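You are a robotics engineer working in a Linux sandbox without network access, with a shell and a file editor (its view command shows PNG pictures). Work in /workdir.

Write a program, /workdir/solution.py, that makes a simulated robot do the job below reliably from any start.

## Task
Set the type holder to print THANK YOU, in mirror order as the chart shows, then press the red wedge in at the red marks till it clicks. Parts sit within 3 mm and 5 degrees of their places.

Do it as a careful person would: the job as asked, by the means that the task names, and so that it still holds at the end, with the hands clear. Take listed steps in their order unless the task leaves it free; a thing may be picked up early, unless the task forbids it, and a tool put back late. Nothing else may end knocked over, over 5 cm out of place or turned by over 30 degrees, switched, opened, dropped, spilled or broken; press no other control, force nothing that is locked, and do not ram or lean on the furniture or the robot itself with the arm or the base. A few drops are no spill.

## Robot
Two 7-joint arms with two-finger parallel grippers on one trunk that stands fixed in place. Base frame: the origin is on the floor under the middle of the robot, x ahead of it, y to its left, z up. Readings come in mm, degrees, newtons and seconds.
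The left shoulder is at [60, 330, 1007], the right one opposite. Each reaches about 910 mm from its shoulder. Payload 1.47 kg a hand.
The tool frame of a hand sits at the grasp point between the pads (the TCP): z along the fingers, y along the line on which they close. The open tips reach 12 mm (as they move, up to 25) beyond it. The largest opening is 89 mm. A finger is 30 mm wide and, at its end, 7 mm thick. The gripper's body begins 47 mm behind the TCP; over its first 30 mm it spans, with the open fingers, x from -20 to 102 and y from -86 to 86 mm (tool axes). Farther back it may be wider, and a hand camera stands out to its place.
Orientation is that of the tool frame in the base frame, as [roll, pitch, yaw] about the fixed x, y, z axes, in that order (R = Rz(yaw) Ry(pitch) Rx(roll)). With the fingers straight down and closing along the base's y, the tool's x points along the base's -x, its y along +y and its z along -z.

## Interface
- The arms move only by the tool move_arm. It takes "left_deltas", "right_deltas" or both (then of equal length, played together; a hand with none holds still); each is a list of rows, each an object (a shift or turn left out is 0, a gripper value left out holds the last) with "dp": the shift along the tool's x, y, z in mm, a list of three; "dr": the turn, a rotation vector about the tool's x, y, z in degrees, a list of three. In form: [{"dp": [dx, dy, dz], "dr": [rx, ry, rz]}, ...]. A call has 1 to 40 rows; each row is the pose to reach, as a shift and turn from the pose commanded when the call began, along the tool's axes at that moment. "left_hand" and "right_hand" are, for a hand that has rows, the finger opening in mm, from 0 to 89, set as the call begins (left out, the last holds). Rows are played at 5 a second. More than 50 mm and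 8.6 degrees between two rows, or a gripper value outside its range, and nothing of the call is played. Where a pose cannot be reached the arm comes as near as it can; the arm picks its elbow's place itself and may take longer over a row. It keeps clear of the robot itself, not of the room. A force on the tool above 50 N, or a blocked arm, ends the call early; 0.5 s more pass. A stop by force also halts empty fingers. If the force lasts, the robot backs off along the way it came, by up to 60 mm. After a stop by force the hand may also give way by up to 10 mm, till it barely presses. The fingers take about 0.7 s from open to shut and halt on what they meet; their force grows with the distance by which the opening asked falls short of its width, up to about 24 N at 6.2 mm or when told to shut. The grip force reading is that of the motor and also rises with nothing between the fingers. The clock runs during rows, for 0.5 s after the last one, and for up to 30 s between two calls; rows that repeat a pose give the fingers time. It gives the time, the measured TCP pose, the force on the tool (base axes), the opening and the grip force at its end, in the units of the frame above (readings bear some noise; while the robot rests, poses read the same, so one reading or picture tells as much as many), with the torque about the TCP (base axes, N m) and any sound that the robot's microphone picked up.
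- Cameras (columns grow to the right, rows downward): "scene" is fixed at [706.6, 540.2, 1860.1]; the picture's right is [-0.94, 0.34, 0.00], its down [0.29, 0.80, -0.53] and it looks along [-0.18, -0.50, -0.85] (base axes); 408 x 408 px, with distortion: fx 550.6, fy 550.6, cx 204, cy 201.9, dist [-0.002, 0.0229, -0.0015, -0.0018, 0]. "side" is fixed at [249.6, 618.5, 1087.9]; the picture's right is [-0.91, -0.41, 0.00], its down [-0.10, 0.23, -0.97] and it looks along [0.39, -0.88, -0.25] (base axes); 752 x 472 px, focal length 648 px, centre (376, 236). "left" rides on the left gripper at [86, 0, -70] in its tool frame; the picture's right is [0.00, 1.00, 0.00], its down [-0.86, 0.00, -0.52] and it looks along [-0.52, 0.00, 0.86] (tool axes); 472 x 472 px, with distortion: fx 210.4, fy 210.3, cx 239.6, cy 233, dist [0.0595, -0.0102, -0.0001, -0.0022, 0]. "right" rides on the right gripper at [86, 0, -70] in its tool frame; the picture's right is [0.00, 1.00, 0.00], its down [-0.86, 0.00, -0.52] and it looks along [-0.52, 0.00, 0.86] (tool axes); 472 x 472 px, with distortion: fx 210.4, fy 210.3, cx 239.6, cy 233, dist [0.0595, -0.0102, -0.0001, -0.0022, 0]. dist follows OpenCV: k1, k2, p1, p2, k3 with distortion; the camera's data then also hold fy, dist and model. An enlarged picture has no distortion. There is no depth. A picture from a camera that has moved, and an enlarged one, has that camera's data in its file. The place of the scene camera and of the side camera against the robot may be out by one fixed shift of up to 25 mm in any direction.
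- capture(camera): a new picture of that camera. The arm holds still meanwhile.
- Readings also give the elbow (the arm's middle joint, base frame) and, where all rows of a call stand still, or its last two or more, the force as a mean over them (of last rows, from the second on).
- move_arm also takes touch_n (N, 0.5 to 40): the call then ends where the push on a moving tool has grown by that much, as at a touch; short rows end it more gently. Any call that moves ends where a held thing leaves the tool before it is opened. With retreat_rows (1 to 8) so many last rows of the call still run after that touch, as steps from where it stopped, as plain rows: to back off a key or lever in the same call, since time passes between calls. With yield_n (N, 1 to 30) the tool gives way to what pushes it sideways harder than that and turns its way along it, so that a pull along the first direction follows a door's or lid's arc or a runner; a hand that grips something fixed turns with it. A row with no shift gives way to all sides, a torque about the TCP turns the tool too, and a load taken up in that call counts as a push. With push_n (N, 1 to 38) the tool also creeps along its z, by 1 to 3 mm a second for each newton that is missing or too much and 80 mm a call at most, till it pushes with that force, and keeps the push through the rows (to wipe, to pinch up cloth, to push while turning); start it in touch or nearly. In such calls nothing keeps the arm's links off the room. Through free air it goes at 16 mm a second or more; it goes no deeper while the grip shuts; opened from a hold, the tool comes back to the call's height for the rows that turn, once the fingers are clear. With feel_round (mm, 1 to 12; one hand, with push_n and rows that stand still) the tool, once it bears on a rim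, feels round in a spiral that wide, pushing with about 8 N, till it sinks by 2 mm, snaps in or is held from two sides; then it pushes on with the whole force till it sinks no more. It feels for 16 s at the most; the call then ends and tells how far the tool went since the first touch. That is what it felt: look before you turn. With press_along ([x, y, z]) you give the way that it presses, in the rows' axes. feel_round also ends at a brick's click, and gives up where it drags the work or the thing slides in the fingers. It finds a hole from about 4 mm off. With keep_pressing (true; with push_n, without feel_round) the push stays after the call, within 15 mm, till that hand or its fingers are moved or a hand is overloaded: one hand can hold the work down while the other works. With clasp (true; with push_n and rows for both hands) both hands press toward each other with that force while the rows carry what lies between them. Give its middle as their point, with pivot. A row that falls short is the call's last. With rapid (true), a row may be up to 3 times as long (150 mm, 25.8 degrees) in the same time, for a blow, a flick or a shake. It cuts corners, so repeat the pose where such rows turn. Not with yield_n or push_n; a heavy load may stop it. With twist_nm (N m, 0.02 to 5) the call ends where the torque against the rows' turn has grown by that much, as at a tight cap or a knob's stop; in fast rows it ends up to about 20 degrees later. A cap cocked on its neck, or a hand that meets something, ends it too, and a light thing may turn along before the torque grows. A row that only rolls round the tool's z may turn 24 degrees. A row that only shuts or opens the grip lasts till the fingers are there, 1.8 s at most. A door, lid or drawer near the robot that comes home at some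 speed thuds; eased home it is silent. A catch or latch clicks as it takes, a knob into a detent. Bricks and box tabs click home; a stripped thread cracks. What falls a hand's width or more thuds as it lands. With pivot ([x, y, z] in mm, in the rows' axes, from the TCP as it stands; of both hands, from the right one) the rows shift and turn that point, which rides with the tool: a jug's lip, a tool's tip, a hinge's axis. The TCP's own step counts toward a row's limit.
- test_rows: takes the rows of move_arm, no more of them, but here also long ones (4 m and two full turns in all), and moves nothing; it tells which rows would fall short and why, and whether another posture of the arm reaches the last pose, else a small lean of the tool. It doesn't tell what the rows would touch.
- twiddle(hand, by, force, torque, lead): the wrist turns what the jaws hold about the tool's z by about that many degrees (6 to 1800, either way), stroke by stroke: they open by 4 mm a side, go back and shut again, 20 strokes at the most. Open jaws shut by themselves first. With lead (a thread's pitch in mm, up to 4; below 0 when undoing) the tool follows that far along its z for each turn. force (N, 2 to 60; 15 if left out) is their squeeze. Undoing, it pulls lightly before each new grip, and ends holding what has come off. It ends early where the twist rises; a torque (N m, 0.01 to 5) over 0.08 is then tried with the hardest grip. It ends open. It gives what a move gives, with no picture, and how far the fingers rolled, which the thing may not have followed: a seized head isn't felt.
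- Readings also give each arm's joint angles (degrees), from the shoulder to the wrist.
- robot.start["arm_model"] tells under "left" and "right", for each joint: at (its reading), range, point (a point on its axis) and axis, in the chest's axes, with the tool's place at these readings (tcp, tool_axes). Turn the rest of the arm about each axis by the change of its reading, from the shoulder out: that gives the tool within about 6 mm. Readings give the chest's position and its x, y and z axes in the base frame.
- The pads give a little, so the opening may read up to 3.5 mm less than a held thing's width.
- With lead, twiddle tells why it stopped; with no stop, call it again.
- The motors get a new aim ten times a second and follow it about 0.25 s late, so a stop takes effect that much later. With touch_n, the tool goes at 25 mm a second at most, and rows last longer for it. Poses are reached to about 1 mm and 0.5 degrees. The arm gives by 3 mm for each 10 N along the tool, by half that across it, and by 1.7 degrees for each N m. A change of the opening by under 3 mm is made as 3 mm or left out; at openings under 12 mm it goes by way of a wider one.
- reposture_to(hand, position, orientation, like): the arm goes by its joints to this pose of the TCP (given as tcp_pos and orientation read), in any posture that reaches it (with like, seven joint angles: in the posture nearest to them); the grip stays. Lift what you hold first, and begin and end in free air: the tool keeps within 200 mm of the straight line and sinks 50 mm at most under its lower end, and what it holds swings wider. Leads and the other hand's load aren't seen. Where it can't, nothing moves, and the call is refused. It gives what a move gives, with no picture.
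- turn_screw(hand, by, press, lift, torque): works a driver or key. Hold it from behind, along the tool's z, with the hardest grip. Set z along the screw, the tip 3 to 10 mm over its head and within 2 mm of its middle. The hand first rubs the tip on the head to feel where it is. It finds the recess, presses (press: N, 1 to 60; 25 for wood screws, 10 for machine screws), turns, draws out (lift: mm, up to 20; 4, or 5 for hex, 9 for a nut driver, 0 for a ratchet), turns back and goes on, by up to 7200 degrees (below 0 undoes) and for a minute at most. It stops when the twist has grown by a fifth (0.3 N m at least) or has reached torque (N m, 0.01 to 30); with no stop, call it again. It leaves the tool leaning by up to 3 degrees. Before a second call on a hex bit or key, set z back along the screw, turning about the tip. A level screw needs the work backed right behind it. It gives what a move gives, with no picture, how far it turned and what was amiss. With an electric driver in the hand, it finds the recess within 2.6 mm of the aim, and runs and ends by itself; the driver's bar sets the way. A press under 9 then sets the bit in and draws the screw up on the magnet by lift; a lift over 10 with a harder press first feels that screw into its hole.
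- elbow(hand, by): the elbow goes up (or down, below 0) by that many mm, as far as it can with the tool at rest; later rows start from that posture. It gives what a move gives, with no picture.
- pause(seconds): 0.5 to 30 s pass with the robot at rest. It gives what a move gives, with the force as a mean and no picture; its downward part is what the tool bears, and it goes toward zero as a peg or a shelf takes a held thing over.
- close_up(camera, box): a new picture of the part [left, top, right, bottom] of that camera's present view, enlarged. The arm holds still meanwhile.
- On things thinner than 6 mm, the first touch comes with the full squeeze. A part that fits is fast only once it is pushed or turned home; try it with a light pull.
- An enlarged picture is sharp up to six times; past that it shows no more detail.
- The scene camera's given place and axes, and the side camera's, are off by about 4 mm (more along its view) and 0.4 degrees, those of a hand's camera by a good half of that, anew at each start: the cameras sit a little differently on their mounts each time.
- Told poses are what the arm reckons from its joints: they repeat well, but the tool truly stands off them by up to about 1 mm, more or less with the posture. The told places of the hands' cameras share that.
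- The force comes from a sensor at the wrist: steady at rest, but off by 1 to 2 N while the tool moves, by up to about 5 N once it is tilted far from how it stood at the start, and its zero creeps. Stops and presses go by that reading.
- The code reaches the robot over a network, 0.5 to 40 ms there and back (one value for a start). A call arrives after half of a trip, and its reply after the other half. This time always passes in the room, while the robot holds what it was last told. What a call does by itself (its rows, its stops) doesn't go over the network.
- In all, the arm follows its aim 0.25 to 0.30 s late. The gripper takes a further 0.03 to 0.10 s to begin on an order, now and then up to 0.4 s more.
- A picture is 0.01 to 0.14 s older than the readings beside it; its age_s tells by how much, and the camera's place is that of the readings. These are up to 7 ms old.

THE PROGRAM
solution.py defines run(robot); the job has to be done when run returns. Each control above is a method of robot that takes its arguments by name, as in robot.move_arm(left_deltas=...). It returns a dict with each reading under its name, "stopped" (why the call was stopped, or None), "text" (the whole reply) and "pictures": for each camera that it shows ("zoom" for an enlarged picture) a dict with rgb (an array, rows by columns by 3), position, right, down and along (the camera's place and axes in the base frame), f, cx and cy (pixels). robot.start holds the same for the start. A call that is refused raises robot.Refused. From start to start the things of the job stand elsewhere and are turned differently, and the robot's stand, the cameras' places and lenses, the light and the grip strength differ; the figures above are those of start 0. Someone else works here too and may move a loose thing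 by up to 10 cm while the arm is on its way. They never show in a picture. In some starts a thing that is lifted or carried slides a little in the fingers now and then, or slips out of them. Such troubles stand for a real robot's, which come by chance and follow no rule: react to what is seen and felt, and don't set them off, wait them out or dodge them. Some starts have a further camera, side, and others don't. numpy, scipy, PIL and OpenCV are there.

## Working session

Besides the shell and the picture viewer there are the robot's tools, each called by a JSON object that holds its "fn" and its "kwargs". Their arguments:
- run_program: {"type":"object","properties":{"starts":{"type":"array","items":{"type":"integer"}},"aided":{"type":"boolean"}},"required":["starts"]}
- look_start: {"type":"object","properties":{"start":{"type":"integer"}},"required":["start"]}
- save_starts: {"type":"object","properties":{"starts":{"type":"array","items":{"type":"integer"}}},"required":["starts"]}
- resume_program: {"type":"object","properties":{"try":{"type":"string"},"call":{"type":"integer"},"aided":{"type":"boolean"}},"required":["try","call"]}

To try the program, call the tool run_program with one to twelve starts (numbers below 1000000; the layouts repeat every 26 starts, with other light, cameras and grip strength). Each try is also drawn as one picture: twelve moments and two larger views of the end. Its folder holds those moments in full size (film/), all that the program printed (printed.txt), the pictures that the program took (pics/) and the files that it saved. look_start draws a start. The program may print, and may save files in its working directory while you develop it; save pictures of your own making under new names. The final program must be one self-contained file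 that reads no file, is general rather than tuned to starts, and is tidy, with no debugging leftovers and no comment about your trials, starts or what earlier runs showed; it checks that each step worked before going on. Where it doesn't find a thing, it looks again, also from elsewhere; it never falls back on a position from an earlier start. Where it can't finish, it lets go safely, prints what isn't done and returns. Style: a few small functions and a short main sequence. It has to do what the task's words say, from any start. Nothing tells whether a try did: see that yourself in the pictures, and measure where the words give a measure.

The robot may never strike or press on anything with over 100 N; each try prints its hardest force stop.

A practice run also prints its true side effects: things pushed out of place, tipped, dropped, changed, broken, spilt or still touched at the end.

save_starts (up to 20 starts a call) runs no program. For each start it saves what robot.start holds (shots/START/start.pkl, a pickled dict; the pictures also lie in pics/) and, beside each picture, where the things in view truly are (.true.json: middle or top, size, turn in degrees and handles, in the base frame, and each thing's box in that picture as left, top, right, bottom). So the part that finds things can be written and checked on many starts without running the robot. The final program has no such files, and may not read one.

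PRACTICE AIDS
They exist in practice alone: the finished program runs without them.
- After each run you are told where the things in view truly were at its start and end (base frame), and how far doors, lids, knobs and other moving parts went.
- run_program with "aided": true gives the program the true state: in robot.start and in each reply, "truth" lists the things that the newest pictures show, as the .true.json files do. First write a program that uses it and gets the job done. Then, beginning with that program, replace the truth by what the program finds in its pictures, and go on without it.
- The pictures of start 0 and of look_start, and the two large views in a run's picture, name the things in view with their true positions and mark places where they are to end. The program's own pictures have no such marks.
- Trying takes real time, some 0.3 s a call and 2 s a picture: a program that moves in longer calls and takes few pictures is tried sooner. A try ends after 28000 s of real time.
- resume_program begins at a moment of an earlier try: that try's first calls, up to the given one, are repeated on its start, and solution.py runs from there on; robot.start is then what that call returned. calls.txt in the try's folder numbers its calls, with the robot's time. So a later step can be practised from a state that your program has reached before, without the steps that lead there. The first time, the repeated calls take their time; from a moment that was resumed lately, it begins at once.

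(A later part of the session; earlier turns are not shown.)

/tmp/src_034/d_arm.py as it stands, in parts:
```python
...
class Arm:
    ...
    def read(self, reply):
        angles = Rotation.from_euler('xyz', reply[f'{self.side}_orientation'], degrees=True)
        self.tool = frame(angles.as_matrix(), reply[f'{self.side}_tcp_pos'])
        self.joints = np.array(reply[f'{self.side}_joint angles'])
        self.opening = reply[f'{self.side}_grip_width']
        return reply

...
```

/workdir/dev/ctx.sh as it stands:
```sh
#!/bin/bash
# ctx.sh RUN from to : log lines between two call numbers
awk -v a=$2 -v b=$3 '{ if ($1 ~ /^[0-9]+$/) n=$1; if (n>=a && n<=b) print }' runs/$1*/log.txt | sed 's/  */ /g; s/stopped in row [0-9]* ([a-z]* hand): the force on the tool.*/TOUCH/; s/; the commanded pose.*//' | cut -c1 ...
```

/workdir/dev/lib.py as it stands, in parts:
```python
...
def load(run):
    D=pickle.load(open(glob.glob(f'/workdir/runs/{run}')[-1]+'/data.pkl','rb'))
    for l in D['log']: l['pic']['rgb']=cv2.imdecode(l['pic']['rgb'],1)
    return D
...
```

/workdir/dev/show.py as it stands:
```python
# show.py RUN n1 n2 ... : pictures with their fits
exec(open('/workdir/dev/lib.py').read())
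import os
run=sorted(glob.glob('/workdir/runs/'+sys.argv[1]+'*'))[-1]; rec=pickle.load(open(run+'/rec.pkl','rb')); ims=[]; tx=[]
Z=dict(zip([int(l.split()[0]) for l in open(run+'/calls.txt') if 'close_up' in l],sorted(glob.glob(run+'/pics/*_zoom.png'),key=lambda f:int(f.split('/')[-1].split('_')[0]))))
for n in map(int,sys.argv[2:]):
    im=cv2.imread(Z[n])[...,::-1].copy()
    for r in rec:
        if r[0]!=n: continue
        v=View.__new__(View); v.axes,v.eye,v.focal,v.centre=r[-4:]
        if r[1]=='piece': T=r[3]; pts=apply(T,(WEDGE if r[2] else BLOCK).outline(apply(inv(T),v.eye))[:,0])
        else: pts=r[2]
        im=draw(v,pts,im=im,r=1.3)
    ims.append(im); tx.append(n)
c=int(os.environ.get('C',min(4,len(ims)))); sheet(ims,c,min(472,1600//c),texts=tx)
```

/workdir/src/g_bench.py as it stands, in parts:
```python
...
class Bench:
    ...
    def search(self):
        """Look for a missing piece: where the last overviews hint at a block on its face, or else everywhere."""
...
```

```bash
cd /workdir && W=150 bash dev/ctx.sh 035_start300 395 600
```

```text
397 tr r [ 41.7 -106. 64.5] y90.1 t25.0d [-17 -29 -19 174 -58 15 64] 
398 gl r [ 41.8 -105.9 64.6] y90.1 t25.0d e [-0.2 -0.1 0.1] F [-0.4 1.1 -0.5] w 60.0 
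 read H True
399 holds 0.81 n 110 d [-1. 0.3 0. ] [ 0. 0. -0.6]
399 SET H [41. 0.3 3.5] y-0.6 t0.0 want 42.0 time 553.7
400 gl r [ 41.8 -106.3 69.6] y90.1 t25.0d e [-0.2 -0.5 -0.4] F [-0.2 1.5 -0.4] w 60.0 
400 PLAN T [-73.5 -96.2 -19.6] y-163.8 t0.0 -> [58. -0. 3.5] y-0.0 t0.0 right grasp [ 9.2 0. 24. ] [ 0. 0. -1.]
401 gl r [ 41.8 -106.1 69.6] y90.1 t25.0d e [-0.2 -0.3 -0.4] F [-0. 1. -0.5] w 30.8 
403 tr r [-81.5 -99.1 64.3] y16.5 t0.2d [ -4 -6 -6 147 -1 38 110] 
404 gl r [-82.6 -99.3 64.4] y16.5 t0.2d e [-0.3 -0.5 0. ] F [0.1 1. 0.1] w 30.8 
405 fit B 0.9 [-72.9 -96.2 -19.6] y-164.4 t0.0
407 gl r [-81.6 -98.6 36.3] y15.5 t0.1d e [ 0.2 0. -0.1] F [ 0.1 0.6 -0.3] w 30.8 
408 gl r [-81.6 -98.9 4.6] y15.5 t0.1d e [ 0.2 -0.3 0.2] F [0.1 1.1 0.6] w 30.8 4 
409 gl r [-81.6 -98.9 4.8] y15.5 t0.1d e [ 0.2 -0.3 0.4] F [0.2 0.9 0.7] w 22.1 
410 gl r [-81.7 -98.7 44.2] y15.5 t0.1d e [ 0.1 -0. -0.2] F [-0.1 1.2 -0.1] w 22.1 
417 tr r [67.2 0.5 67.5] y179.9 t0.2d [-30 0 -5 140 0 40 -80] 
418 gl r [67. -0. 67.4] y179.9 t0.2d e [-0.2 -0. -0.1] F [0.1 1.6 0.1] w 22.1 
419 grasp_seen 0.71 n 126 d [ 1.2 -0.5 -0.8] [ 0. 1.8 -0. ]
420 refit_holder 0.75 n 182 d [0. 0. 0.] [0. 0. 0.]
421 gl r [67.9 0.6 60.5] y179.9 t1.7d e [-0.3 0.1 -0. ] F [ 0.5 1.3 -0.7] w 22.1 
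422 gl r [68.1 0.9 40.7] y179.9 t1.6d e [-0.2 0.4 0.2] F [0.4 1.4 0. ] w 22.1 4 
423 gl r [68.3 1. 30.6] y179.9 t1.7d e [0. 0.4 0.1] F [0.6 1.5 0.1] w 22.1 8 
424 gl r [63.5 0.7 30.8] y179.9 t1.7d e [2.2 0.1 0.3] F [ 1.9 1.5 -0.4] w 22.1 2 TOUCH
425 gl r [63.8 0.6 28.3] y179.9 t1.7d e [ 0.4 -0.1 2.5] F [1.6 1.7 0.2] w 22.1 3 TOUCH
426 gl r [63.4 0.6 28.3] y179.9 t1.7d e [-0.4 -0. 0. ] F [-0.1 1.6 0.1] w 30.8 
427 gl r [62.8 0.5 70. ] y179.9 t1.7d e [-1. -0.1 0. ] F [-0. 1.3 0.1] w 30.8 
428 REFUSED reposture_to it found no way there; nothing moved [-42.9 -16.2 14.9 156.6 24.1 27.4 -73.7] [-61.5 -33.2 40. 174.4 54. 13.7 -72.7]
429 REFUSED reposture_to it found no way there; nothing moved [-51.7 -24.6 27.1 165.7 39.4 20. -73.5] [-61.5 -33.2 40. 174.4 54. 13.7 -72.7]
430 REFUSED reposture_to it found no way there; nothing moved [-56.6 -28.8 33.4 170.1 46.7 16.8 -73.3] [-61.5 -33.2 40. 174.4 54. 13.7 -72.7]
430 !! travel a move was refused: it found no way there; nothing moved
430 !! work_on a move was refused: it found no way there; nothing moved
>> T: a move was refused: it found no way there; nothing moved
432 tr r [ 57.7 -69.8 196.4] y90.0 t0.3d [-31 -25 -1 141 0 64 14] 
433 gl r [ 57.8 -70.1 196.3] y90.0 t0.1d e [-0.2 -0. 0.3] F [0.2 1.1 0.2] w 60.0 
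435 PLAN T [58. -0. 3.5] y-0.0 t0.0 -> [58. 0. 3.5] y-0.0 t0.0 right grasp [ 9.2 0. 24. ] [ 0. 0. -1.]
436 gl r [ 57.8 -70.1 196.3] y90.0 t0.1d e [-0.2 -0. 0.3] F [0.3 1.3 0. ] w 30.8 
438 tr r [67.4 -0.2 87.2] y-179.8 t0.1d [-28 -2 -7 139 0 44 -80] 
439 gl r [67.3 -0.2 87.6] y-179.9 t0.0d e [ 0.1 -0.2 0.1] F [ 0.3 1.6 -0.1] w 30.8 
440 fit B 0.62 [57.2 -0.9 3.4] y0.7 t0.0
442 gl r [66.4 -0.5 59.1] y-179.4 t0.1d e [-0.1 0.2 -0.3] F [0.3 0.8 0. ] w 30.8 
443 gl r [66.6 -1. 27. ] y-179.4 t0.1d e [ 0.2 -0.2 -0.4] F [ 0.2 1.3 -0.2] w 30.8 4 
444 gl r [66.6 -0.2 27.5] y-179.5 t0.3d e [0.2 0.5 0.1] F [0.5 3.5 0.9] w 22.1 
445 gl r [66.6 -0.4 67.4] y-179.4 t0.1d e [0.2 0.4 0. ] F [-0.1 0.6 -0.1] w 22.1 
446 tr r [67.6 0.1 67.2] y-179.9 t0.1d [-28 0 -7 140 0 40 -80] 
447 gl r [67.5 0. 67.2] y-179.9 t0.1d e [ 0.3 0. -0.3] F [ 0.1 0.9 -0.1] w 22.1 
448 grasp_seen 0.73 n 126 d [-0.3 -0.2 0.4] [ 0. -1.3 -0. ]
449 refit_holder 0.77 n 184 d [ 0. -0. 0.] [ 0. 0. -0.1]
450 gl r [71.4 0.2 59.2] y-179.9 t1.1d e [ 0.4 -0. 0.4] F [ 0.3 1.3 -0.2] w 22.1 
451 gl r [71.2 0.1 39. ] y-179.9 t1.1d e [ 0.1 -0.2 0.2] F [0.1 1. 0.3] w 22.1 4 
452 gl r [71.2 0.1 28.8] y-179.9 t1.1d e [ 0.1 -0.2 -0. ] F [-0. 1.4 -0.1] w 22.1 8 
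453 gl r [64.9 0.4 28.9] y-179.9 t1.0d e [0.9 0.2 0.1] F [1.8 1.2 0. ] w 22.1 2 TOUCH
454 gl r [65. 0.4 27.5] y-179.9 t1.1d e [ 0.1 -0.1 3.6] F [1.8 1.4 0.9] w 22.1 3 TOUCH
455 gl r [64.7 0.2 27.5] y-179.9 t1.1d e [-0.3 -0.1 0. ] F [-0. 1.1 0.4] w 30.8 
456 gl r [64.5 0.3 69.5] y-179.9 t1.1d e [-0.5 -0.1 -0.5] F [ 0.2 1.2 -0.5] w 30.8 
456 REFUSED reposture_to it found no way there; nothing moved [-27.9 -0.1 -7.4 139.7 1.6 40.1 -81.5] [-61.4 -33.2 40. 174.4 53.8 13.6 -72.4]
457 REFUSED reposture_to it found no way there; nothing moved [-42.7 -16.4 14.1 157. 26.7 26.7 -76.6] [-61.4 -33.2 40. 174.4 53.8 13.6 -72.4]
458 REFUSED reposture_to it found no way there; nothing moved [-51.3 -24.6 26.1 165.8 39.8 20. -74.5] [-61.4 -33.2 40. 174.4 53.8 13.6 -72.4]
458 !! travel a move was refused: it found no way there; nothing moved
458 !! work_on a move was refused: it found no way there; nothing moved
>> T: a move was refused: it found no way there; nothing moved
460 tr r [ 58. -70.4 196.2] y90.0 t0.2d [-31 -25 0 141 0 64 14] 
461 gl r [ 57.9 -70.3 196.2] y90.1 t0.1d e [-0.1 -0.4 0.2] F [-0.1 1.3 -0.2] w 60.0 
463 PLAN T [58. 0.1 3.5] y0.1 t0.0 -> [58. 0. 3.5] y-0.0 t0.0 right grasp [ 9.2 0. 24. ] [ 0. 0. -1.]
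464 gl r [ 57.9 -70.3 196.2] y90.1 t0.1d e [-0.1 -0.4 0.2] F [ 0.1 1.2 -0.3] w 30.8 
466 tr r [67.2 0.3 87.7] y0.1 t0.2d [-38 -2 3 139 0 44 100] 
467 gl r [67.3 0.1 87.7] y0.2 t0.2d e [ 0.1 -0. 0.2] F [-0. 1. -0.4] w 30.8 
468 fit B 0.64 [56.7 0.5 3.4] y-0.1 t0.0
470 gl r [66.2 0.5 58.9] y-0.3 t0.2d e [ 0.4 -0.1 -0.5] F [-0.1 1.4 -0.2] w 30.8 
471 gl r [66.1 0.9 27.1] y-0.3 t0.2d e [ 0.2 0.4 -0.3] F [0.3 1.3 0.1] w 30.8 4 
472 gl r [66.1 0.9 27.1] y-0.3 t0.2d e [ 0.3 0.4 -0.3] F [0.1 1.4 0. ] w 22.1 
473 gl r [66. 0.8 67.9] y-0.3 t0.2d e [0.1 0.3 0.5] F [-0.1 0.8 0. ] w 22.1 
474 tr r [67.5 0.2 67.3] y-0.3 t0.2d [-37 0 2 140 0 40 100] 
475 gl r [67.4 0.2 67.4] y-0.3 t0.2d e [ 0.2 0.2 -0.1] F [-0.2 1.1 0.1] w 22.1 
476 grasp_seen 0.69 n 126 d [-0.7 -0. 0.1] [ 0. -0.5 -0. ]
477 refit_holder 0.6 n 159 d [0.4 0.8 0. ] [0. 0. 0.1]
478 gl r [71.8 -0.1 59.1] y0.1 t0.5d e [ 0.7 -0.1 -0.2] F [ 0.4 1.1 -0.2] w 22.1 
479 gl r [70.8 0. 39.4] y0.1 t0.5d e [-0.3 0. 0.1] F [0.4 0.9 0.5] w 22.1 4 
480 gl r [70.9 -0. 29.4] y0.1 t0.5d e [-0.2 -0. 0.1] F [ 0.1 1.2 -0.1] w 22.1 8 
481 gl r [64.7 -0.2 29.2] y0.1 t0.4d e [ 0.6 -0.2 -0.1] F [ 1.1 0.9 -0.2] w 22.1 2 
482 gl r [64.5 0. 27. ] y0.1 t0.4d e [0.4 0. 2.7] F [0.9 0.9 0.5] w 22.1 3 TOUCH
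483 gl r [64.3 -0. 27.1] y0.1 t0.4d e [-0.2 -0.1 0.1] F [0.1 1. 0.2] w 30.8 
484 gl r [64.3 -0.3 70. ] y0.1 t0.5d e [-0.1 -0.3 0. ] F [ 0.1 1.1 -0.1] w 30.8 
487 REFUSED reposture_to it found no way there; nothing moved [-53.4 -24.3 28.1 165.8 38.3 19.6 -28. ] [-61.5 -33.2 40. 174.4 54.1 13.7 -72.9]
488 REFUSED reposture_to it found no way there; nothing moved [-59.2 -29. 36.3 169.8 49.1 17.1 -52.5] [-61.5 -33.2 40. 174.4 54.1 13.7 -72.9]
489 REFUSED reposture_to it found no way there; nothing moved [-62.8 -31.8 40.7 171.5 54.3 16.9 -64.9] [-61.5 -33.2 40. 174.4 54.1 13.7 -72.9]
489 !! travel a move was refused: it found no way there; nothing moved
489 !! work_on a move was refused: it found no way there; nothing moved
>> T: a move was refused: it found no way there; nothing moved
491 tr r [ 57.6 -70.5 195.9] y89.9 t0.1d [-32 -25 0 140 0 64 14] 
492 gl r [ 57.5 -70.5 195.8] y89.9 t0.1d e [-0.1 0.4 -0.2] F [0.1 0.6 0.7] w 60.0 
494 PLAN T [57.6 -0.9 3.5] y-0.1 t0.0 -> [58. 0. 3.5] y0.0 t0.0 right grasp [17.4 0. 27.7] [-0.3 0. -0.9]
495 gl r [ 57.5 -70.5 195.8] y89.9 t0.1d e [-0.1 0.4 -0.2] F [-0. 0.6 0.7] w 30.8 
498 tr r [75.3 -0.3 90.9] y179.8 t20.1d [ -40 -2 -5 139 28 46 -110] 
499 gl r [75.2 -0.5 91.2] y179.7 t20.1d e [ 0.2 0.4 -0. ] F [ 0.7 1.1 -0.2] w 30.8 
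500 fit B 0.72 [56.3 0.3 3.4] y179.6 t0.0
502 gl r [73.7 -0. 63.2] y179.7 t20.1d e [ 0. -0.2 0.1] F [ 0.1 1.1 -0.2] w 30.8 
503 gl r [74.4 0.5 31.5] y179.7 t20.1d e [0.7 0.3 0.4] F [ 0.2 1.2 -0.2] w 30.8 4 
504 gl r [74.4 0.5 31.9] y179.7 t20.1d e [0.7 0.3 0.8] F [0.8 1.3 0.9] w 22.1 
505 gl r [73.7 0.1 70.9] y179.7 t20.1d e [ 0. -0.1 -0.2] F [ 0.4 1. -0.4] w 22.1 
506 tr r [75.2 -0.4 70.8] y179.7 t20.1d [ -40 0 -5 140 30 43 -112] 
507 gl r [75.2 -0.3 70.8] y179.7 t20.1d e [-0.3 -0.3 -0.4] F [ 0.1 1.1 -0.1] w 22.1 
508 grasp_seen 0.67 n 126 d [-0.7 -0.6 -0.2] [-0. 0.8 0. ]
508 !! work_on a piece has slid in the fingers
>> T: a piece has slid in the fingers
510 tr r [174.6 -34.5 52.8] y-135.0 t35.1d [ -43 19 -19 120 22 76 -164] 
511 gl r [174.6 -34.4 52.8] y-135.1 t35.0d e [-0.6 0.1 0.1] F [0.1 1. 0.2] w 22.1 
512 grasp_seen 0.67 n 140 d [ 0.6 0.1 -3.2] [ 0. 0.1 -0. ]
513 gl r [174.4 -34.7 35.7] y-135.1 t35.0d e [-0.1 -0.2 -0.2] F [ 0.4 0.9 -0.1] w 22.1 
514 gl r [174.8 -34.6 20. ] y-135.1 t35.0d e [ 0.3 -0.1 0.1] F [0.6 1.1 0. ] w 22.1 3 
515 gl r [174.9 -34.8 13.9] y-135.1 t35.0d e [ 0.4 -0.2 6. ] F [0.6 1. 0.8] w 22.1 2 TOUCH
516 gl r [174.9 -34.8 13.9] y-135.1 t35.0d e [0. 0. 0.] F [0.7 1. 0.5] w 30.8 
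517 gl r [174.3 -34.5 70.3] y-135.1 t35.0d e [-0.6 0.3 0.3] F [0.7 0.8 0.4] w 30.8 
520 tr r [ 174.6 -104.6 195.6] y89.9 t0.3d [-52 -34 0 147 0 67 -7] 
521 gl r [ 174.8 -104.5 195.7] y89.9 t0.2d e [ 0.4 -0. -0.3] F [ 0.1 1.3 -0.1] w 60.0 
523 fit B 0.77 [155.2 -55.6 -10.6] y-129.9 t0.0
 read T True
525 tr r [ 57. -70.5 196. ] y90.0 t0.1d [-31 -25 -1 141 0 64 14] 
526 gl r [ 57.2 -70.6 196. ] y89.9 t0.1d e [-0.4 0.3 0. ] F [0.4 0.9 0.2] w 60.0 
528 PLAN T [155.2 -55.6 -10.6] y50.1 t0.0 -> [58. 0. 3.5] y0.0 t0.0 right grasp [ 9.2 0. 24. ] [ 0. 0. -1.]
529 gl r [ 57.2 -70.6 196. ] y89.9 t0.1d e [-0.4 0.3 0. ] F [0.6 0.7 0.2] w 30.8 
532 tr r [161.2 -48.3 73.1] y-129.8 t0.2d [ -49 -10 0 150 0 40 -144] 
533 gl r [161. -48.3 73.3] y-129.9 t0.2d e [-0.1 0.2 -0.1] F [-0.1 0.9 0.1] w 30.8 
534 fit B 0.95 [156.5 -56. -10.6] y-129.8 t0.0
536 gl r [162.4 -49.6 45.6] y-129.9 t0.2d e [ 0.1 -0.6 0.2] F [-0. 1.1 0.1] w 30.8 
537 gl r [162.2 -49.5 13.5] y-129.9 t0.2d e [-0.2 -0.5 0.1] F [-0. 1.1 0. ] w 30.8 4 
538 gl r [162.1 -49.4 13.6] y-129.9 t0.2d e [-0.2 -0.4 0.2] F [0.3 1.4 0.4] w 22.3 
539 gl r [162.4 -49.6 53.1] y-129.9 t0.2d e [-0. -0.7 -0.3] F [0.3 1.3 0.1] w 22.1 
541 tr r [66.8 0.5 67.3] y-179.9 t0.2d [-43 0 7 139 0 40 -80] 
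542 gl r [67.2 0.4 67.2] y-179.8 t0.1d e [ 0. 0.4 -0.3] F [-0. 1.3 0.4] w 22.1 
543 grasp_seen 0.8 n 126 d [ 0.6 -0.7 0.4] [ 0. -1. 0.]
544 refit_holder 0.74 n 184 d [ 0. -1. 0.] [ 0. 0. -0.1]
545 gl r [70.2 0.8 58.6] y179.8 t1.0d e [ 0.2 0.1 -0.4] F [-0. 0.8 0. ] w 22.1 
546 gl r [70.3 1.4 54. ] y179.8 t1.0d e [ 0.3 0.7 15. ] F [ 0.1 1.4 -0.1] w 22.1 4 TOUCH
546 !! work_on TOUCH
>> T: TOUCH
547 gl r [70.4 0.5 70.3] y179.8 t1.0d e [ 0.1 -0.9 0.3] F [ 0.1 1.1 -0.1] w 22.1 
549 tr r [169.8 -49.3 53.1] y179.9 t0.9d [-49 -7 -2 151 1 36 -96] 
550 gl r [169.5 -49.3 52.9] y179.9 t0.9d e [0.5 0. 0. ] F [-0.1 1.3 -0.2] w 22.1 
551 grasp_seen 0.7 n 126 d [ 0.2 0.4 -0.9] [0. 1. 0.]
552 gl r [169. -50. 33.5] y179.9 t0.2d e [ 0.6 -0.3 -0.4] F [0.4 1.1 0. ] w 22.1 
553 gl r [168.7 -49.3 18. ] y179.9 t0.2d e [0.2 0.5 0.1] F [0.2 0.5 0.2] w 22.1 3 
554 gl r [168.7 -49.5 13.7] y179.9 t0.2d e [0.2 0.2 7.8] F [0.4 0.8 0.1] w 22.1 2 TOUCH
555 gl r [168.7 -49.5 13.7] y179.9 t0.2d e [0. 0. 0.] F [-0.4 0.9 -0.1] w 30.8 
556 gl r [168.5 -49.9 69.7] y179.9 t0.2d e [-0.2 -0.4 -0.3] F [0.1 1. 0. ] w 30.8 
558 tr r [ 168.3 -120.3 195.9] y90.1 t0.2d [-51 -38 -1 150 0 68 -6] 
559 gl r [ 168.3 -120.2 195.9] y90.0 t0.2d e [-0.1 -0.3 -0.1] F [ 0.1 1.1 -0.5] w 60.0 
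561 fit B 0.7 [159.1 -50.2 -10.6] y179.0 t0.0
 read T True
563 tr r [ 155.3 -124.5 195.8] y90.0 t0.1d [-50 -39 1 150 0 69 -4] 
564 gl r [ 155.6 -124.3 195.8] y90.0 t0.2d e [ 0.2 -0. -0.2] F [0.6 1. 0.2] w 60.0 
566 PLAN T [159.1 -50.2 -10.6] y-1.0 t0.0 -> [58. 0. 3.5] y0.0 t0.0 right grasp [ 9.2 0. 24. ] [ 0. 0. -1.]
567 gl r [ 155.6 -124.2 195.8] y90.0 t0.2d e [ 0.3 0. -0.2] F [ 0.4 1.3 -0.2] w 30.8 
569 tr r [167.9 -50.9 73.8] y179.1 t0.2d [-48 -11 -3 150 -1 40 -93] 
570 gl r [168.2 -50. 73.5] y179.0 t0.2d e [-0.1 0.3 0.1] F [0.7 1. 0.2] w 30.8 
571 fit B 0.99 [160. -50.7 -10.6] y179.2 t0.0
573 gl r [169.5 -51. 45.3] y179.0 t0.2d e [ 0.4 -0.2 -0.1] F [0.6 1.3 0.4] w 30.8 
574 gl r [169.3 -50.7 13.3] y179.0 t0.2d e [ 0.1 0.1 -0.1] F [0.3 0.7 0.4] w 30.8 4 
575 gl r [169.3 -50.7 13.2] y179.0 t0.2d e [ 0.1 0.1 -0.2] F [0.3 0.8 0.4] w 22.1 
576 gl r [169. -50.7 53.1] y179.0 t0.2d e [-0.2 0.1 -0.3] F [-0. 1.3 0. ] w 22.1 
578 tr r [67.4 -0.2 66.9] y179.9 t0.3d [-39 0 4 140 0 40 -80] 
579 gl r [67.2 0. 67.4] y179.9 t0.2d e [-0. 0. -0.1] F [0.5 1.2 0.1] w 22.1 
580 grasp_seen 0.68 n 126 d [-0.4 -0.7 0.4] [-0. -0. -0.]
581 refit_holder 0.73 n 184 d [-0. 0. 0.] [ 0. 0. -0.]
582 gl r [71.1 0.5 58.7] y179.8 t0.2d e [ 0.5 -0.2 -0.4] F [0.3 1.2 0.2] w 22.1 
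583 gl r [71.2 0.9 50.4] y179.8 t0.2d e [ 0.5 0.3 11.3] F [0.6 1. 0.3] w 22.1 4 TOUCH
583 !! work_on TOUCH
>> T: TOUCH
584 gl r [70.9 0.4 70. ] y179.8 t0.2d e [-0.3 -0.6 0. ] F [ 0.2 1.5 -0.2] w 22.1 
586 tr r [168.6 -49.4 53.2] y179.8 t0.2d [-45 -7 -5 151 -1 36 -94] 
587 gl r [169.3 -48.8 52.9] y179.8 t0.2d e [-0.4 0.5 -0.1] F [0.4 1. 0. ] w 22.1 
588 grasp_seen 0.79 n 126 d [ 0.6 -0.1 0.3] [-0. -0.3 -0. ]
589 gl r [169.3 -49.3 32.6] y179.8 t0.4d e [ 0.1 0. -0. ] F [0.3 1.1 0.2] w 22.1 
590 gl r [169.3 -49. 16.6] y179.8 t0.4d e [ 0.1 0.2 -0. ] F [-0. 1. 0.4] w 22.1 3 
591 gl r [169.2 -49.5 13.2] y179.8 t0.4d e [-0. -0.2 8.6] F [0.3 1.5 0.4] w 22.1 2 TOUCH
592 gl r [169.1 -49.5 13.2] y179.8 t0.4d e [-0.1 -0.1 0. ] F [0.6 1.1 0.2] w 30.8 
593 gl r [169.6 -49.4 70.2] y179.8 t0.3d e [0.4 0.1 0.2] F [0.1 1.1 0.3] w 30.8 
595 tr r [ 169.9 -119.4 196. ] y89.8 t0.3d [-51 -38 -1 150 0 68 -6] 
596 gl r [ 169.9 -119.3 196. ] y89.9 t0.3d e [0.3 0.1 0. ] F [0.3 1.1 0. ] w 60.0 
598 fit B 0.58 [158.4 -49.7 -10.6] y-177.7 t0.0
 read T True
600 tr r [ 159.2 -120.7 196.4] y89.9 t0.3d [-50 -38 0 150 0 68 -5] 
```

```bash
cd /workdir && C=3 python3 dev/show.py 035_start300 468 476 500 508 543 580; W=150 bash dev/ctx.sh 035_start300 620 660
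```

```text
620 gl r [72.1 0.1 40.5] y0.1 t0.7d e [ 0.4 -0.1 -0.4] F [0.3 1.1 0.1] w 22.1 4 
621 gl r [72.1 0.1 30.9] y0.1 t0.7d e [ 0.4 -0.1 -0. ] F [ 0.2 1.5 -0.3] w 22.1 8 
622 gl r [65.6 -0.2 30.7] y0.1 t1.0d e [ 0.9 -0.4 -0.2] F [1.5 1.5 0.2] w 22.1 2 TOUCH
623 gl r [65.9 -0.2 28.4] y0.1 t1.0d e [0.3 0. 2.7] F [0.9 1.1 0.3] w 22.1 3 TOUCH
624 gl r [65.9 -0.2 28.4] y0.1 t1.0d e [0. 0. 0.] F [ 0.6 1.3 -0.2] w 30.8 
625 gl r [65. -0.5 70.4] y0.1 t1.0d e [-0.8 -0.3 0.4] F [0.1 1.1 0.2] w 30.8 
628 REFUSED reposture_to it found no way there; nothing moved [-58.4 -25.3 33.5 165.3 42.4 21.3 -31.3] [-61.5 -33.3 40. 174.5 54. 13.7 -72.7]
629 REFUSED reposture_to it found no way there; nothing moved [-60.1 -29.3 36.8 169.8 48.5 17.6 -52.4] [-61.5 -33.3 40. 174.5 54. 13.7 -72.7]
630 REFUSED reposture_to it found no way there; nothing moved [-62.6 -31.7 40.6 171.7 53.6 16.5 -63.9] [-61.5 -33.3 40. 174.5 54. 13.7 -72.7]
630 !! travel a move was refused: it found no way there; nothing moved
630 !! work_on a move was refused: it found no way there; nothing moved
>> T: a move was refused: it found no way there; nothing moved
632 tr r [ 57.9 -71. 195.9] y89.9 t0.2d [-31 -25 -1 141 0 64 14] 
633 gl r [ 57.9 -71. 195.9] y89.9 t0.2d e [-0.3 -0.2 -0.1] F [ 0.1 1.1 -0.5] w 60.0 
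635 PLAN T [58.2 -0.9 3.5] y-0.0 t0.0 -> [58. 0. 3.5] y-0.0 t0.0 right grasp [15.3 0. 28.5] [-0.3 0. -0.9]
636 gl r [ 57.9 -71. 195.9] y89.9 t0.2d e [-0.3 -0.2 -0.1] F [ 0.3 1.2 -0.4] w 30.8 
638 tr r [73.5 -1. 91.6] y-0.3 t20.0d [-40 -2 -5 139 28 46 71] 
639 gl r [73.4 -0.9 91.9] y-0.1 t20.0d e [-0.1 -0. -0.1] F [ 0.4 1.3 -0.2] w 30.8 
640 fit B 0.65 [56. -0.2 3.4] y-0.3 t0.0
641 !! work_on the fingers have no room
>> T: the fingers have no room
643 tr r [ 58.6 -71.4 195.9] y90.3 t0.2d [-30 -25 -2 141 -1 64 14] 
644 gl r [ 58.6 -71.2 196. ] y90.2 t0.1d e [ 0.4 -0.4 0. ] F [-0. 1.4 -0.2] w 60.0 
646 PLAN T [56. -0.2 3.4] y-0.3 t0.0 -> [160. -50. -10.6] y90.0 t0.0 right grasp [16.3 0. 25.5] [-0.8 0. -0.6]
647 gl r [ 58.6 -71.2 195.9] y90.2 t0.1d e [ 0.4 -0.4 -0.1] F [0.2 1.6 0. ] w 30.8 
650 tr r [72.6 -0.3 89.1] y179.9 t54.8d [ -57 11 -4 133 57 71 -143] 
651 gl r [72.5 -0.4 89.1] y179.8 t54.8d e [ 0.1 -0.1 0.2] F [ 0.3 1.6 -0.5] w 30.8 
652 fit B 0.83 [56.1 -0.8 3.4] y179.6 t0.0
654 fit B 0.6 [38.3 -1.8 3.4] y-179.9 t0.0
655 gl r [72.2 -0.7 60.8] y179.8 t54.8d e [-0.2 0.3 -0.1] F [ 0.4 1.8 -0.4] w 30.8 
656 gl r [72.5 -0.9 29.1] y179.8 t54.8d e [0.1 0. 0.2] F [0.3 1.4 0.1] w 30.8 4 
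657 gl r [72.7 -0.6 29.3] y179.9 t54.8d e [0.3 0.4 0.4] F [0.2 3.7 0.3] w 22.1 
658 gl r [72.5 -1. 68.7] y179.5 t55.2d e [ 0. -0. -0.2] F [ 0.3 1.8 -0.2] w 22.1 
```

View /workdir/v/a.png

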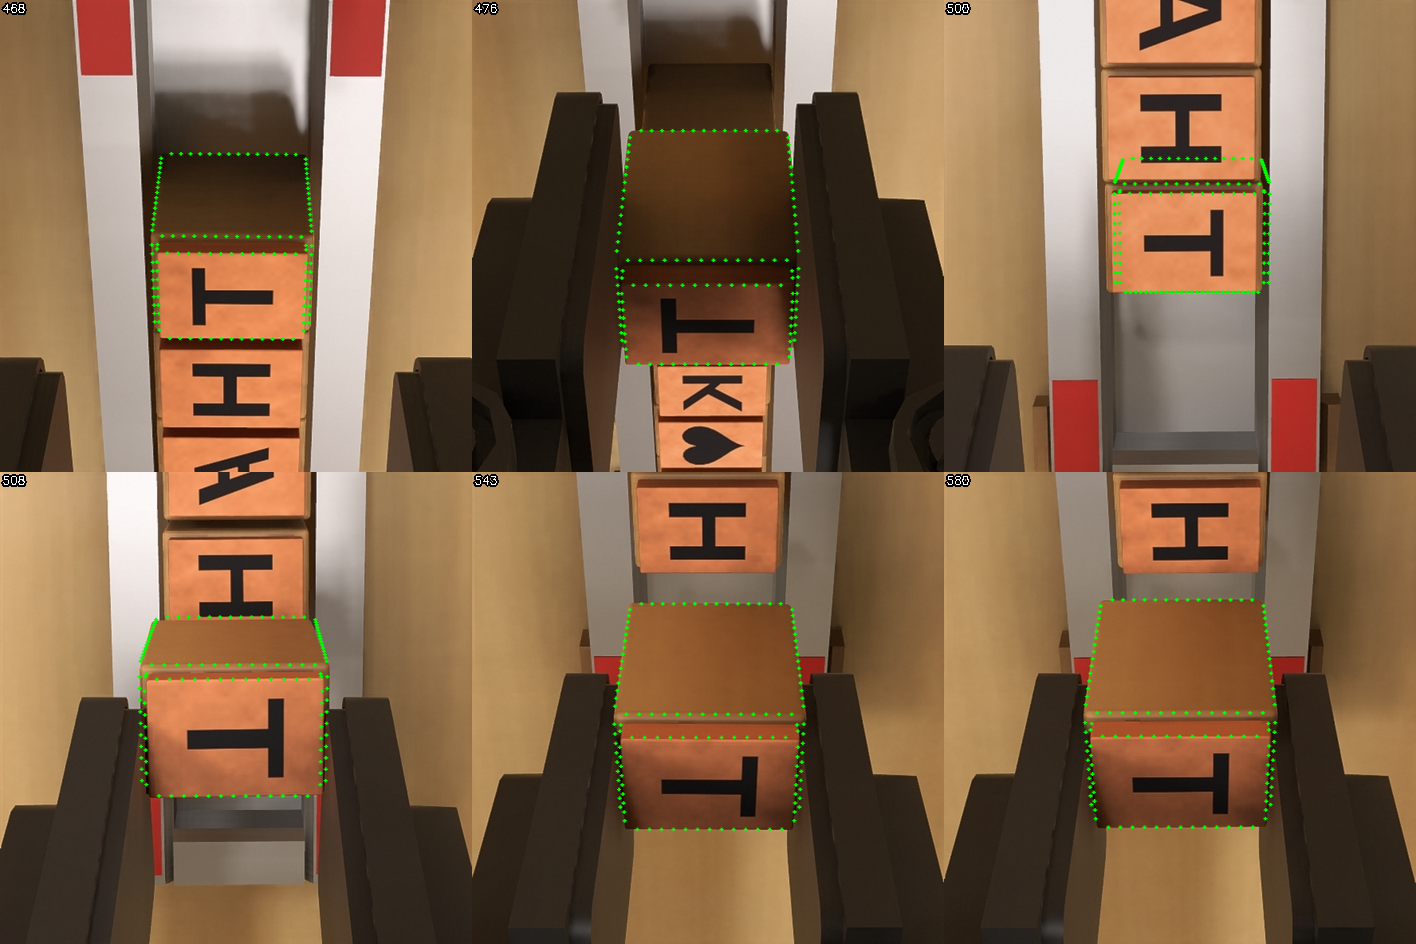

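```bash
cd /workdir && grep -h REFUSED runs/0[23]*/log.txt | sed 's/.*moved//; s/  */ /g' | awk -F'] \\[' '{print $2}' | sort | uniq -c | sort -rn | head -20; grep -l REFUSED runs/0[23]*/log.txt; python3 - <<'E'
import pickle,glob,numpy as np
J=[]
for f in glob.glob('/workdir/runs/0[23]*/sweeps.pkl'):
    for s in pickle.load(open(f,'rb')): J.append(s[4])
J=np.array(J); print(len(J),np.percentile(J[:,3],[50,90,99,99.9,100]))
np.set_printoptions(precision=0,suppress=True,linewidth=150)
K=np.unique((J[J[:,3]>168]/4).round()*4,axis=0); print(len(K)); print(K[:40])
E
```

```text
      6 
      3 -61.5 -33.3 40. 174.5 54. 13.7 -72.7]
      3 -61.5 -33.2 40. 174.4 54.1 13.7 -72.9]
      3 -61.5 -33.2 40. 174.4 54. 13.7 -72.7]
      3 -61.4 -33.2 40. 174.4 53.8 13.6 -72.4]
      3  56.4 66.1 0. 44.5 -36.1 54.2 74.2]
      2  56.4 66.1 0. 44.5 -36.1 54.2 -105.9]
      1  52. 60.1 0.7 50.1 -34.4 55.8 -93.9]
      1  41.8 25.3 -23.8 120.6 122.5 -17.8 -100.5]
      1  37.7 22.8 -0.2 124.2 50. -0.3 21.4]
      1  36.3 25.3 -18.5 117.2 139.4 -24.3 -47.4]
      1  34.3 15.9 -27.8 131.1 114.4 -0.1 6.2]
      1  34. 23.7 -8.8 107. 159.2 -20.5 -142.6]
runs/027_start54/log.txt
runs/031_start54/log.txt
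runs/033_start45/log.txt
runs/033_start50/log.txt
runs/034_start45/log.txt
runs/035_start300/log.txt
8090 [108.2    135.4    160.311  173.3822 175.3   ]
25
[[-64. -40.  36. 172.  60.  28.  52.]
 [-64. -32.  36. 172.  56.  12. -80.]
 [-64. -32.  40. 172.  52.  16. -64.]
 [-64. -32.  40. 172.  56.  16. -64.]
 [-60. -28.  32. 172.  44.  16. -28.]
 [-60. -28.  36. 168.  48.  16. -52.]
 [-56. -32.  24. 172.  16.  28.  72.]
 [-56. -28.  32. 168.  36.  24.  16.]
 [-56. -28.  32. 172.  48.  16. -72.]
 [-44. -36.   0. 172.  32.  24.  64.]
 [-28. -28.   0. 176. -40.  12.  56.]
 [-28. -24.   0. 172. -44.  12.  64.]
 [-24. -24.   0. 172. -48.  12.  68.]
 [-24. -24.   0. 172. -44.  12.  64.]
 [-20. -28. -20. 176. -56.  12.  60.]
 [-20. -20.  -0. 168. -48.  16.  72.]
 [-16. -44.  40. 168. 128.   8.  80.]
 [-16. -28. -20. 172. -60.  16.  64.]
 [-16. -28. -20. 176. -56.  16.  64.]
 [-16. -24.   0. 168. -56.  20.  24.]
 [-12. -32. -40. 176. -68.  20.  60.]
 [ -8. -20.   0. 168. -72.  32. 108.]
 [  8. -12.   0. 168. -96.  48. 148.]
 [ 24.  28.   0. 168.  20. -68.   8.]
 [ 24.  32.   0. 168.  20. -68.   8.]]
```

```bash
cd /workdir && W=140 bash dev/ctx.sh 035_start304 104 134 | grep -v " tr "; echo; W=140 bash dev/ctx.sh 035_start308 256 268| grep -v " tr "; echo;  W=140 bash dev/ctx.sh 035_start310 408 419| grep -v " tr "; echo; W=140 bash dev/ctx.sh 035_start302 345 363| grep -v " tr "; echo;  W=140 bash dev/ctx.sh 035_start309 272 291| grep -v " tr "
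```

```text
105 gl l [-235.1 -3.4 194.9] y-179.9 t0.0d e [-0.6 0.4 0.1] F [ 0.3 -0.1 0.5] w 60.1 
cal left True [ 3. -1. -0.]
107 gl l [-234. -3.5 194.9] y-179.9 t0.0d e [0.5 0.3 0.1] F [ 0.2 -0.3 0.6] w 30.7 
112 gl l [-302.1 -3.3 56.1] y9.7 t0.3d e [0.1 0.1 0.3] F [ 0.3 -0.3 0.5] w 30.7 
113 fit B 0.93 [-304.4 -5.8 -25.2] y-170.0 t90.0
115 gl l [-302.4 -5.4 27.5] y9.7 t0.3d e [-0.3 -0. -0.3] F [ 0.1 -0.4 0.6] w 30.7 
116 gl l [-302.3 -5.3 1.5] y9.7 t0.3d e [-0.2 0.1 5.7] F [ 0.4 -1. 1.4] w 30.7 4 TOUCH
116 !! work_on TOUCH
>> U: TOUCH
117 gl l [-302.7 -4.9 69.6] y9.7 t0.3d e [-0.4 0.4 -0.4] F [ 0.2 -0.4 0.4] w 30.7 
120 gl l [-304.4 -73.7 196.1] y90.1 t0.2d e [0.1 0.1 0.1] F [ 0.4 -0.4 0.5] w 60.1 
122 fit B 0 [-428.6 -141.5 -8. ] y90.1 t0.0
123 fit B 0 [-369. -142.9 -8. ] y90.1 t0.0
124 fit B 0.66 [-304. -4. -25.2] y143.7 t90.0
125 PLAN None [-304. -4. -25.2] y143.7 t90.0 -> [-220. -50. -16.2] y0.0 t90.0 left grasp [-21. 0. -2.3] [1. 0. 0.]
126 gl l [-304.4 -73.7 196.1] y90.1 t0.2d e [0.1 0.1 0.1] F [ 0.3 -0.3 0.5] w 30.7 
129 gl l [-301.7 -3.6 55.7] y-169.4 t0.2d e [-0. -0. -0.1] F [ 0.2 -0.3 0.6] w 30.7 
130 fit B 0.73 [-304.9 -3.7 -25.2] y143.5 t90.0
132 gl l [-302.6 -3.1 27.4] y-169.4 t0.2d e [ 0. 0.2 -0.4] F [ 0.3 -0.5 0.3] w 30.7 
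133 gl l [-302.6 -3.4 1.5] y-169.4 t0.2d e [ 0. -0.1 5.7] F [ 0.6 -0.6 1.2] w 30.7 4 TOUCH
133 !! work_on TOUCH
>> U: TOUCH
134 gl l [-303.1 -2.9 69.5] y-169.4 t0.2d e [-0.5 0.5 -0.5] F [ 0.2 -0.2 0.2] w 30.7 

256 holds 0.75 n 109 d [0.2 0.4 0. ] [ 0. 0. -0.6]
256 SET Y [-37.8 0.4 3.5] y-0.6 t0.0 want -38.0 time 362.6
257 gl r [ -37.3 -105.9 70. ] y90.1 t24.8d e [0.4 0. 0. ] F [ 0.2 0.1 -0.2] w 60.0 
257 PLAN heart [253.7 -46.4 -10.6] y-65.3 t0.0 -> [-22. 0. 3.5] y0.0 t0.0 right grasp [ 9.2 0. 24. ] [ 0. 0. -1.]
258 gl r [ -37.3 -105.8 70. ] y90.1 t24.8d e [0.4 0.1 0. ] F [ 0.1 0. -0.1] w 30.7 
261 gl r [257.7 -54.3 72.9] y114.7 t0.3d e [ 0.2 0.5 -0.5] F [-0.5 0.1 -0.1] w 30.7 
262 fit B 0.94 [253.8 -46.3 -10.6] y114.1 t0.0
264 gl r [257.7 -55. 45.3] y114.2 t0.2d e [ 0.1 -0.2 -0.1] F [-0.3 0.1 -0.3] w 30.7 
265 gl r [257.1 -54.9 13.6] y114.2 t0.2d e [-0.5 -0.1 0.2] F [-0. 0.5 -0.2] w 30.7 4 
266 gl r [257.1 -54.9 13.6] y114.2 t0.2d e [-0.5 -0.1 0.2] F [-0.1 0.5 -0.2] w 0.0 
267 gl r [257.1 -54.9 13.6] y114.2 t0.2d e [-0.5 -0.1 0.2] F [-0.1 0.3 -0.2] w 9.9 
267 !! work_on a piece is not well in the fingers
>> heart: a piece is not well in the fingers
268 gl r [257.6 -55.2 69.7] y114.2 t0.2d e [ 0. -0.4 -0.3] F [-0.3 0.1 -0.1] w 9.9 

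411 gl l [-484.9 -241.8 253.6] y-179.9 t0.2d e [-0. 0.5 -0.1] F [0.3 0. 0.2] w 24.8 
416 gl l [-159.1 115.7 80. ] y-55.0 t19.9d e [ 0. -0.1 -0.3] F [ 1.4 -0.9 0.2] w 24.8 
417 fit B 0.9 [-164.9 126. -10.6] y-144.7 t0.0
418 !! work_on the fingers have no room
>> T: the fingers have no room

346 PLAN None [-306.5 -48.1 -17.7] y-111.5 t66.8 -> [-250. -50. -10.6] y0.0 t0.0 left grasp [ 0. 18.7 17.7] [ 0. -0.3 -0.9]
347 gl l [-259.6 29.9 196.3] y90.1 t0.2d e [ 0.4 -0.1 0.3] F [-0.2 -0.1 0. ] w 24.8 
351 gl l [-314.6 -44.4 66.4] y-21.0 t46.7d e [ 0.2 0.3 -0. ] F [-0. -0.1 -0.3] w 24.8 
352 fit B 0.72 [-304.5 -49.6 -17.7] y-111.6 t66.8
354 gl l [-312.6 -46.1 38.1] y-21.0 t46.7d e [ 0.1 0.1 -0.3] F [-0.2 0. -0.2] w 24.8 
355 gl l [-312.9 -46.1 6.1] y-21.0 t46.7d e [-0.2 0.1 -0.3] F [-0.1 0.1 -0.2] w 24.8 4 
356 gl l [-312.9 -46.1 6. ] y-21.0 t46.7d e [-0.2 0.1 -0.4] F [-0.2 0. -0.2] w 16.0 
357 gl l [-312.3 -46.1 46.7] y-21.0 t46.7d e [0.4 0.1 0.3] F [-0.1 0.1 -0.5] w 16.0 
361 gl l [-249.9 -31.1 46.9] y89.8 t20.0d e [ 0.1 0.2 -0.2] F [-0.4 0.1 -0.1] w 16.0 
362 grasp_seen 0.74 n 121 d [ 1.2 -2.7 2.6] [ 4.8 -0. -0. ]
362 !! work_on a piece has slid in the fingers
>> K: a piece has slid in the fingers
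363 gl l [-250.1 -31.1 70.5] y89.8 t20.0d e [-0.1 0.2 0.5] F [-0.2 0. 0. ] w 16.0 

273 fit B 0.27 [ 105.1 -150.8 -22.2] y-87.7 t90.0
273 PLAN None [180.9 -50.6 -13.2] y1.2 t90.0 -> [170. -50. -10.6] y45.0 t0.0 right grasp [ 0. 18.1 17.8] [ 0. -0.6 -0.8]
274 gl r [110.3 -92.5 77.4] y-0.0 t24.8d e [ 0.3 -0.2 -0.1] F [-0.2 0. 0. ] w 24.8 
278 gl r [181.3 -68.2 65. ] y91.1 t54.8d e [0.1 0.3 0. ] F [-0.2 0. 0.2] w 25.2 
279 fit B 0.79 [181.1 -50.2 -13.2] y-0.4 t90.0
281 gl r [180.7 -68.2 37. ] y89.3 t55.2d e [-0.3 -0.2 0. ] F [-0.2 -0.1 0.3] w 24.8 
282 gl r [180.6 -68.1 5.2] y89.3 t55.2d e [-0.4 -0.1 0.2] F [-0.2 0.1 0.4] w 24.8 4 
283 gl r [180.6 -68.1 5.2] y89.3 t55.2d e [-0.4 -0.1 0.2] F [-0.2 0.1 0.4] w 16.0 
284 gl r [180.8 -68.2 44.6] y89.3 t55.2d e [-0.2 -0.2 -0.4] F [-0. -0.2 0. ] w 16.0 
289 gl r [157.4 -37.4 47.4] y134.9 t35.0d e [ 0.2 -0.2 0.2] F [ 0.4 -0.9 -0.6] w 16.0 
290 grasp_seen 0.77 n 88 d [ 1. -0. -0.7] [ 6.2 0. -0. ]
290 !! work_on a piece has slid in the fingers
>> N: a piece has slid in the fingers
291 gl r [157.2 -37.3 69.9] y135.0 t35.0d e [-0. -0.1 -0.1] F [ 0.4 -1.2 -0.9] w 16.0 
```

```bash
cd /workdir && C=3 python3 dev/show.py 035_start304 113 124 130 && cp v/a.png v/b1.png; C=3 python3 dev/show.py 035_start310 417 417 417; python3 - <<'E'
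import cv2,numpy as np
a=cv2.imread('/workdir/v/b1.png'); b=cv2.imread('/workdir/v/a.png'); cv2.imwrite('/workdir/v/a.png',np.hstack([a,b[:,:472]]))
E
W=140 bash dev/ctx.sh 035_start304 92 104 | grep "fit\|PLAN"; W=140 bash dev/ctx.sh 035_start304 134 175 | grep "fit\|PLAN\|!!"; W=140 bash dev/ctx.sh 035_start310 395 440 | grep "fit\|PLAN\|!!"; W=140 bash dev/ctx.sh 035_start308 267 285 | grep "fit\|PLAN\|!!"
```

```text
92 PLAN None [-304.5 -3.8 -25.2] y-170.5 t90.0 -> [-220. -50. -16.2] y0.0 t90.0 left grasp [-21. 0. -2.3] [1. 0. 0.]
139 fit B 0 [-364.1 -138.4 -8. ] y90.1 t0.0
140 fit B 0 [-428.1 -139.2 -8. ] y90.1 t0.0
141 fit B 0.68 [-304.1 -4. -25.2] y-155.9 t90.0
142 PLAN None [-304.1 -4. -25.2] y-155.9 t90.0 -> [-220. -50. -16.2] y0.0 t90.0 left grasp [-23. 0. 1.] [ 0.9 0. -0.3]
147 fit B 0.89 [-304.1 -5.7 -25.2] y-156.2 t90.0
174 fit B 0.84 [-220.2 -50.5 -16.2] y46.3 t90.0
395 refit_holder 0.67 n 223 d [1.1 1. 0. ] [0. 0. 0.]
407 PLAN T [-164.2 123. -10.6] y-145.1 t0.0 -> [-160. -50. -10.6] y0.0 t0.0 left grasp [ 0. 8.8 30.9] [ 0. -0.3 -0.9]
417 fit B 0.9 [-164.9 126. -10.6] y-144.7 t0.0
418 !! work_on the fingers have no room
424 PLAN T [-164.9 126. -10.6] y-144.7 t0.0 -> [-160. -50. -10.6] y0.0 t0.0 left grasp [ 0. 21.8 26.1] [ 0. -0.3 -0.9]
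428 fit B 0.84 [-163.2 123.3 -10.6] y-145.3 t0.0
267 !! work_on a piece is not well in the fingers
272 fit B 0.18 [ 198.8 -151.2 -19.6] y87.9 t0.0
273 fit B 0.7 [184.8 -2.1 -10.6] y113.8 t0.0
274 PLAN heart [184.8 -2.1 -10.6] y-66.2 t0.0 -> [-22. 0. 3.5] y0.0 t0.0 right grasp [ 9.2 0. 24. ] [ 0. 0. -1.]
278 fit B 0.86 [185.1 -2.7 -10.6] y113.3 t0.0
280 fit B 0.3 [ 141.1 -160.6 -19.5] y-179.9 t0.0d
```

View /workdir/v/a.png

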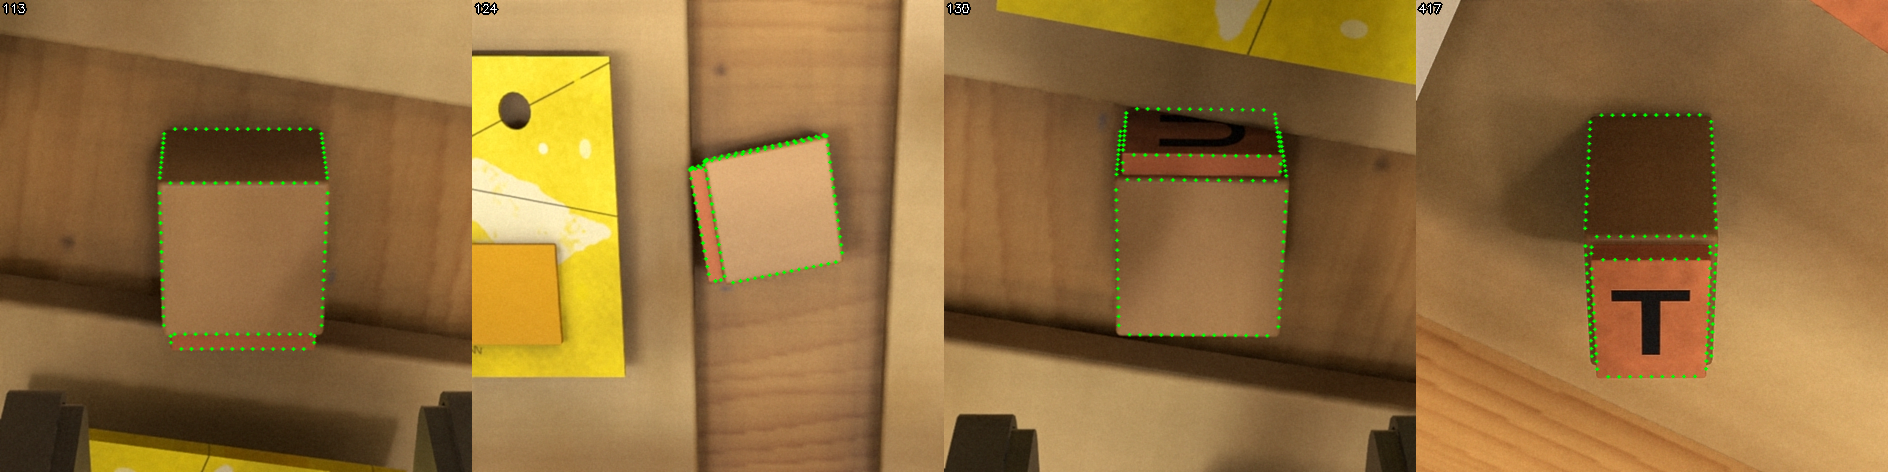

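```bash
cd /workdir && python3 - <<'E'
import glob,re,numpy as np
R=[]
for f in glob.glob('runs/0[23]*/log.txt'):
    L=open(f).read().split('\n')
    for i,l in enumerate(L[:-2]):
        if re.search(r'w [\d.]+ 8 ',l) and ' gl ' in L[i+1] and re.search(r'w [\d.]+ 2 ',L[i+1]):
            g=lambda l:list(map(float,re.findall(r'-?\d+\.?\d*',l[l.index(' e '):])))
            a,b=g(l),g(L[i+1]); R.append((b[0],a[3],a[4],a[5],b[3],b[4],'stopped' in L[i+1],f,L[i+1].split()[0]))
X=np.array([r[:7] for r in R],float); print(len(X),np.percentile(X[:,0],[0,1,10,50,90,99,100]),X[:,6].mean())
print(np.percentile(abs(X[:,2]),[50,90,99,100]))
for r in sorted(R,key=lambda r:-r[0])[:12]: print(r)
E
```

```text
514 [-0.3  0.5  1.3  3.1  4.1  5.1  6.7] 0.9571984435797666
[0.3   0.6   1.487 1.8  ]
(6.7, -0.2, 0.4, -0.6, 0.5, 0.6, True, 'runs/034_start29/log.txt', '586')
(5.9, -0.1, 0.1, -0.6, 0.8, 0.4, True, 'runs/035_start305/log.txt', '200')
(5.6, 0.1, -0.2, 0.4, 0.1, -0.3, True, 'runs/035_start302/log.txt', '141')
(5.3, -0.0, -0.1, 0.2, 1.0, 0.1, True, 'runs/032_start52/log.txt', '151')
(5.1, 0.2, -0.0, 0.2, 1.0, -0.0, True, 'runs/025_start52/log.txt', '79')
(5.1, 0.3, 0.2, 0.1, 1.3, -0.3, True, 'runs/025_start46/log.txt', '73')
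(5.1, 0.0, 0.0, 0.0, 0.9, -0.0, True, 'runs/025_start60/log.txt', '81')
(5.0, 0.0, -0.3, 0.1, 0.8, -0.1, True, 'runs/024_start37/log.txt', '100')
(5.0, -0.3, -0.1, 0.3, 1.1, 0.0, True, 'runs/031_start51/log.txt', '89')
(5.0, -0.3, 0.2, 0.2, 0.7, 0.6, True, 'runs/025_start51/log.txt', '82')
(5.0, -0.2, -0.3, 0.0, 0.5, 0.1, True, 'runs/023_start28/log.txt', '184')
(4.9, 0.2, -0.1, -0.2, 1.1, 0.3, True, 'runs/024_start39/log.txt', '106')
```

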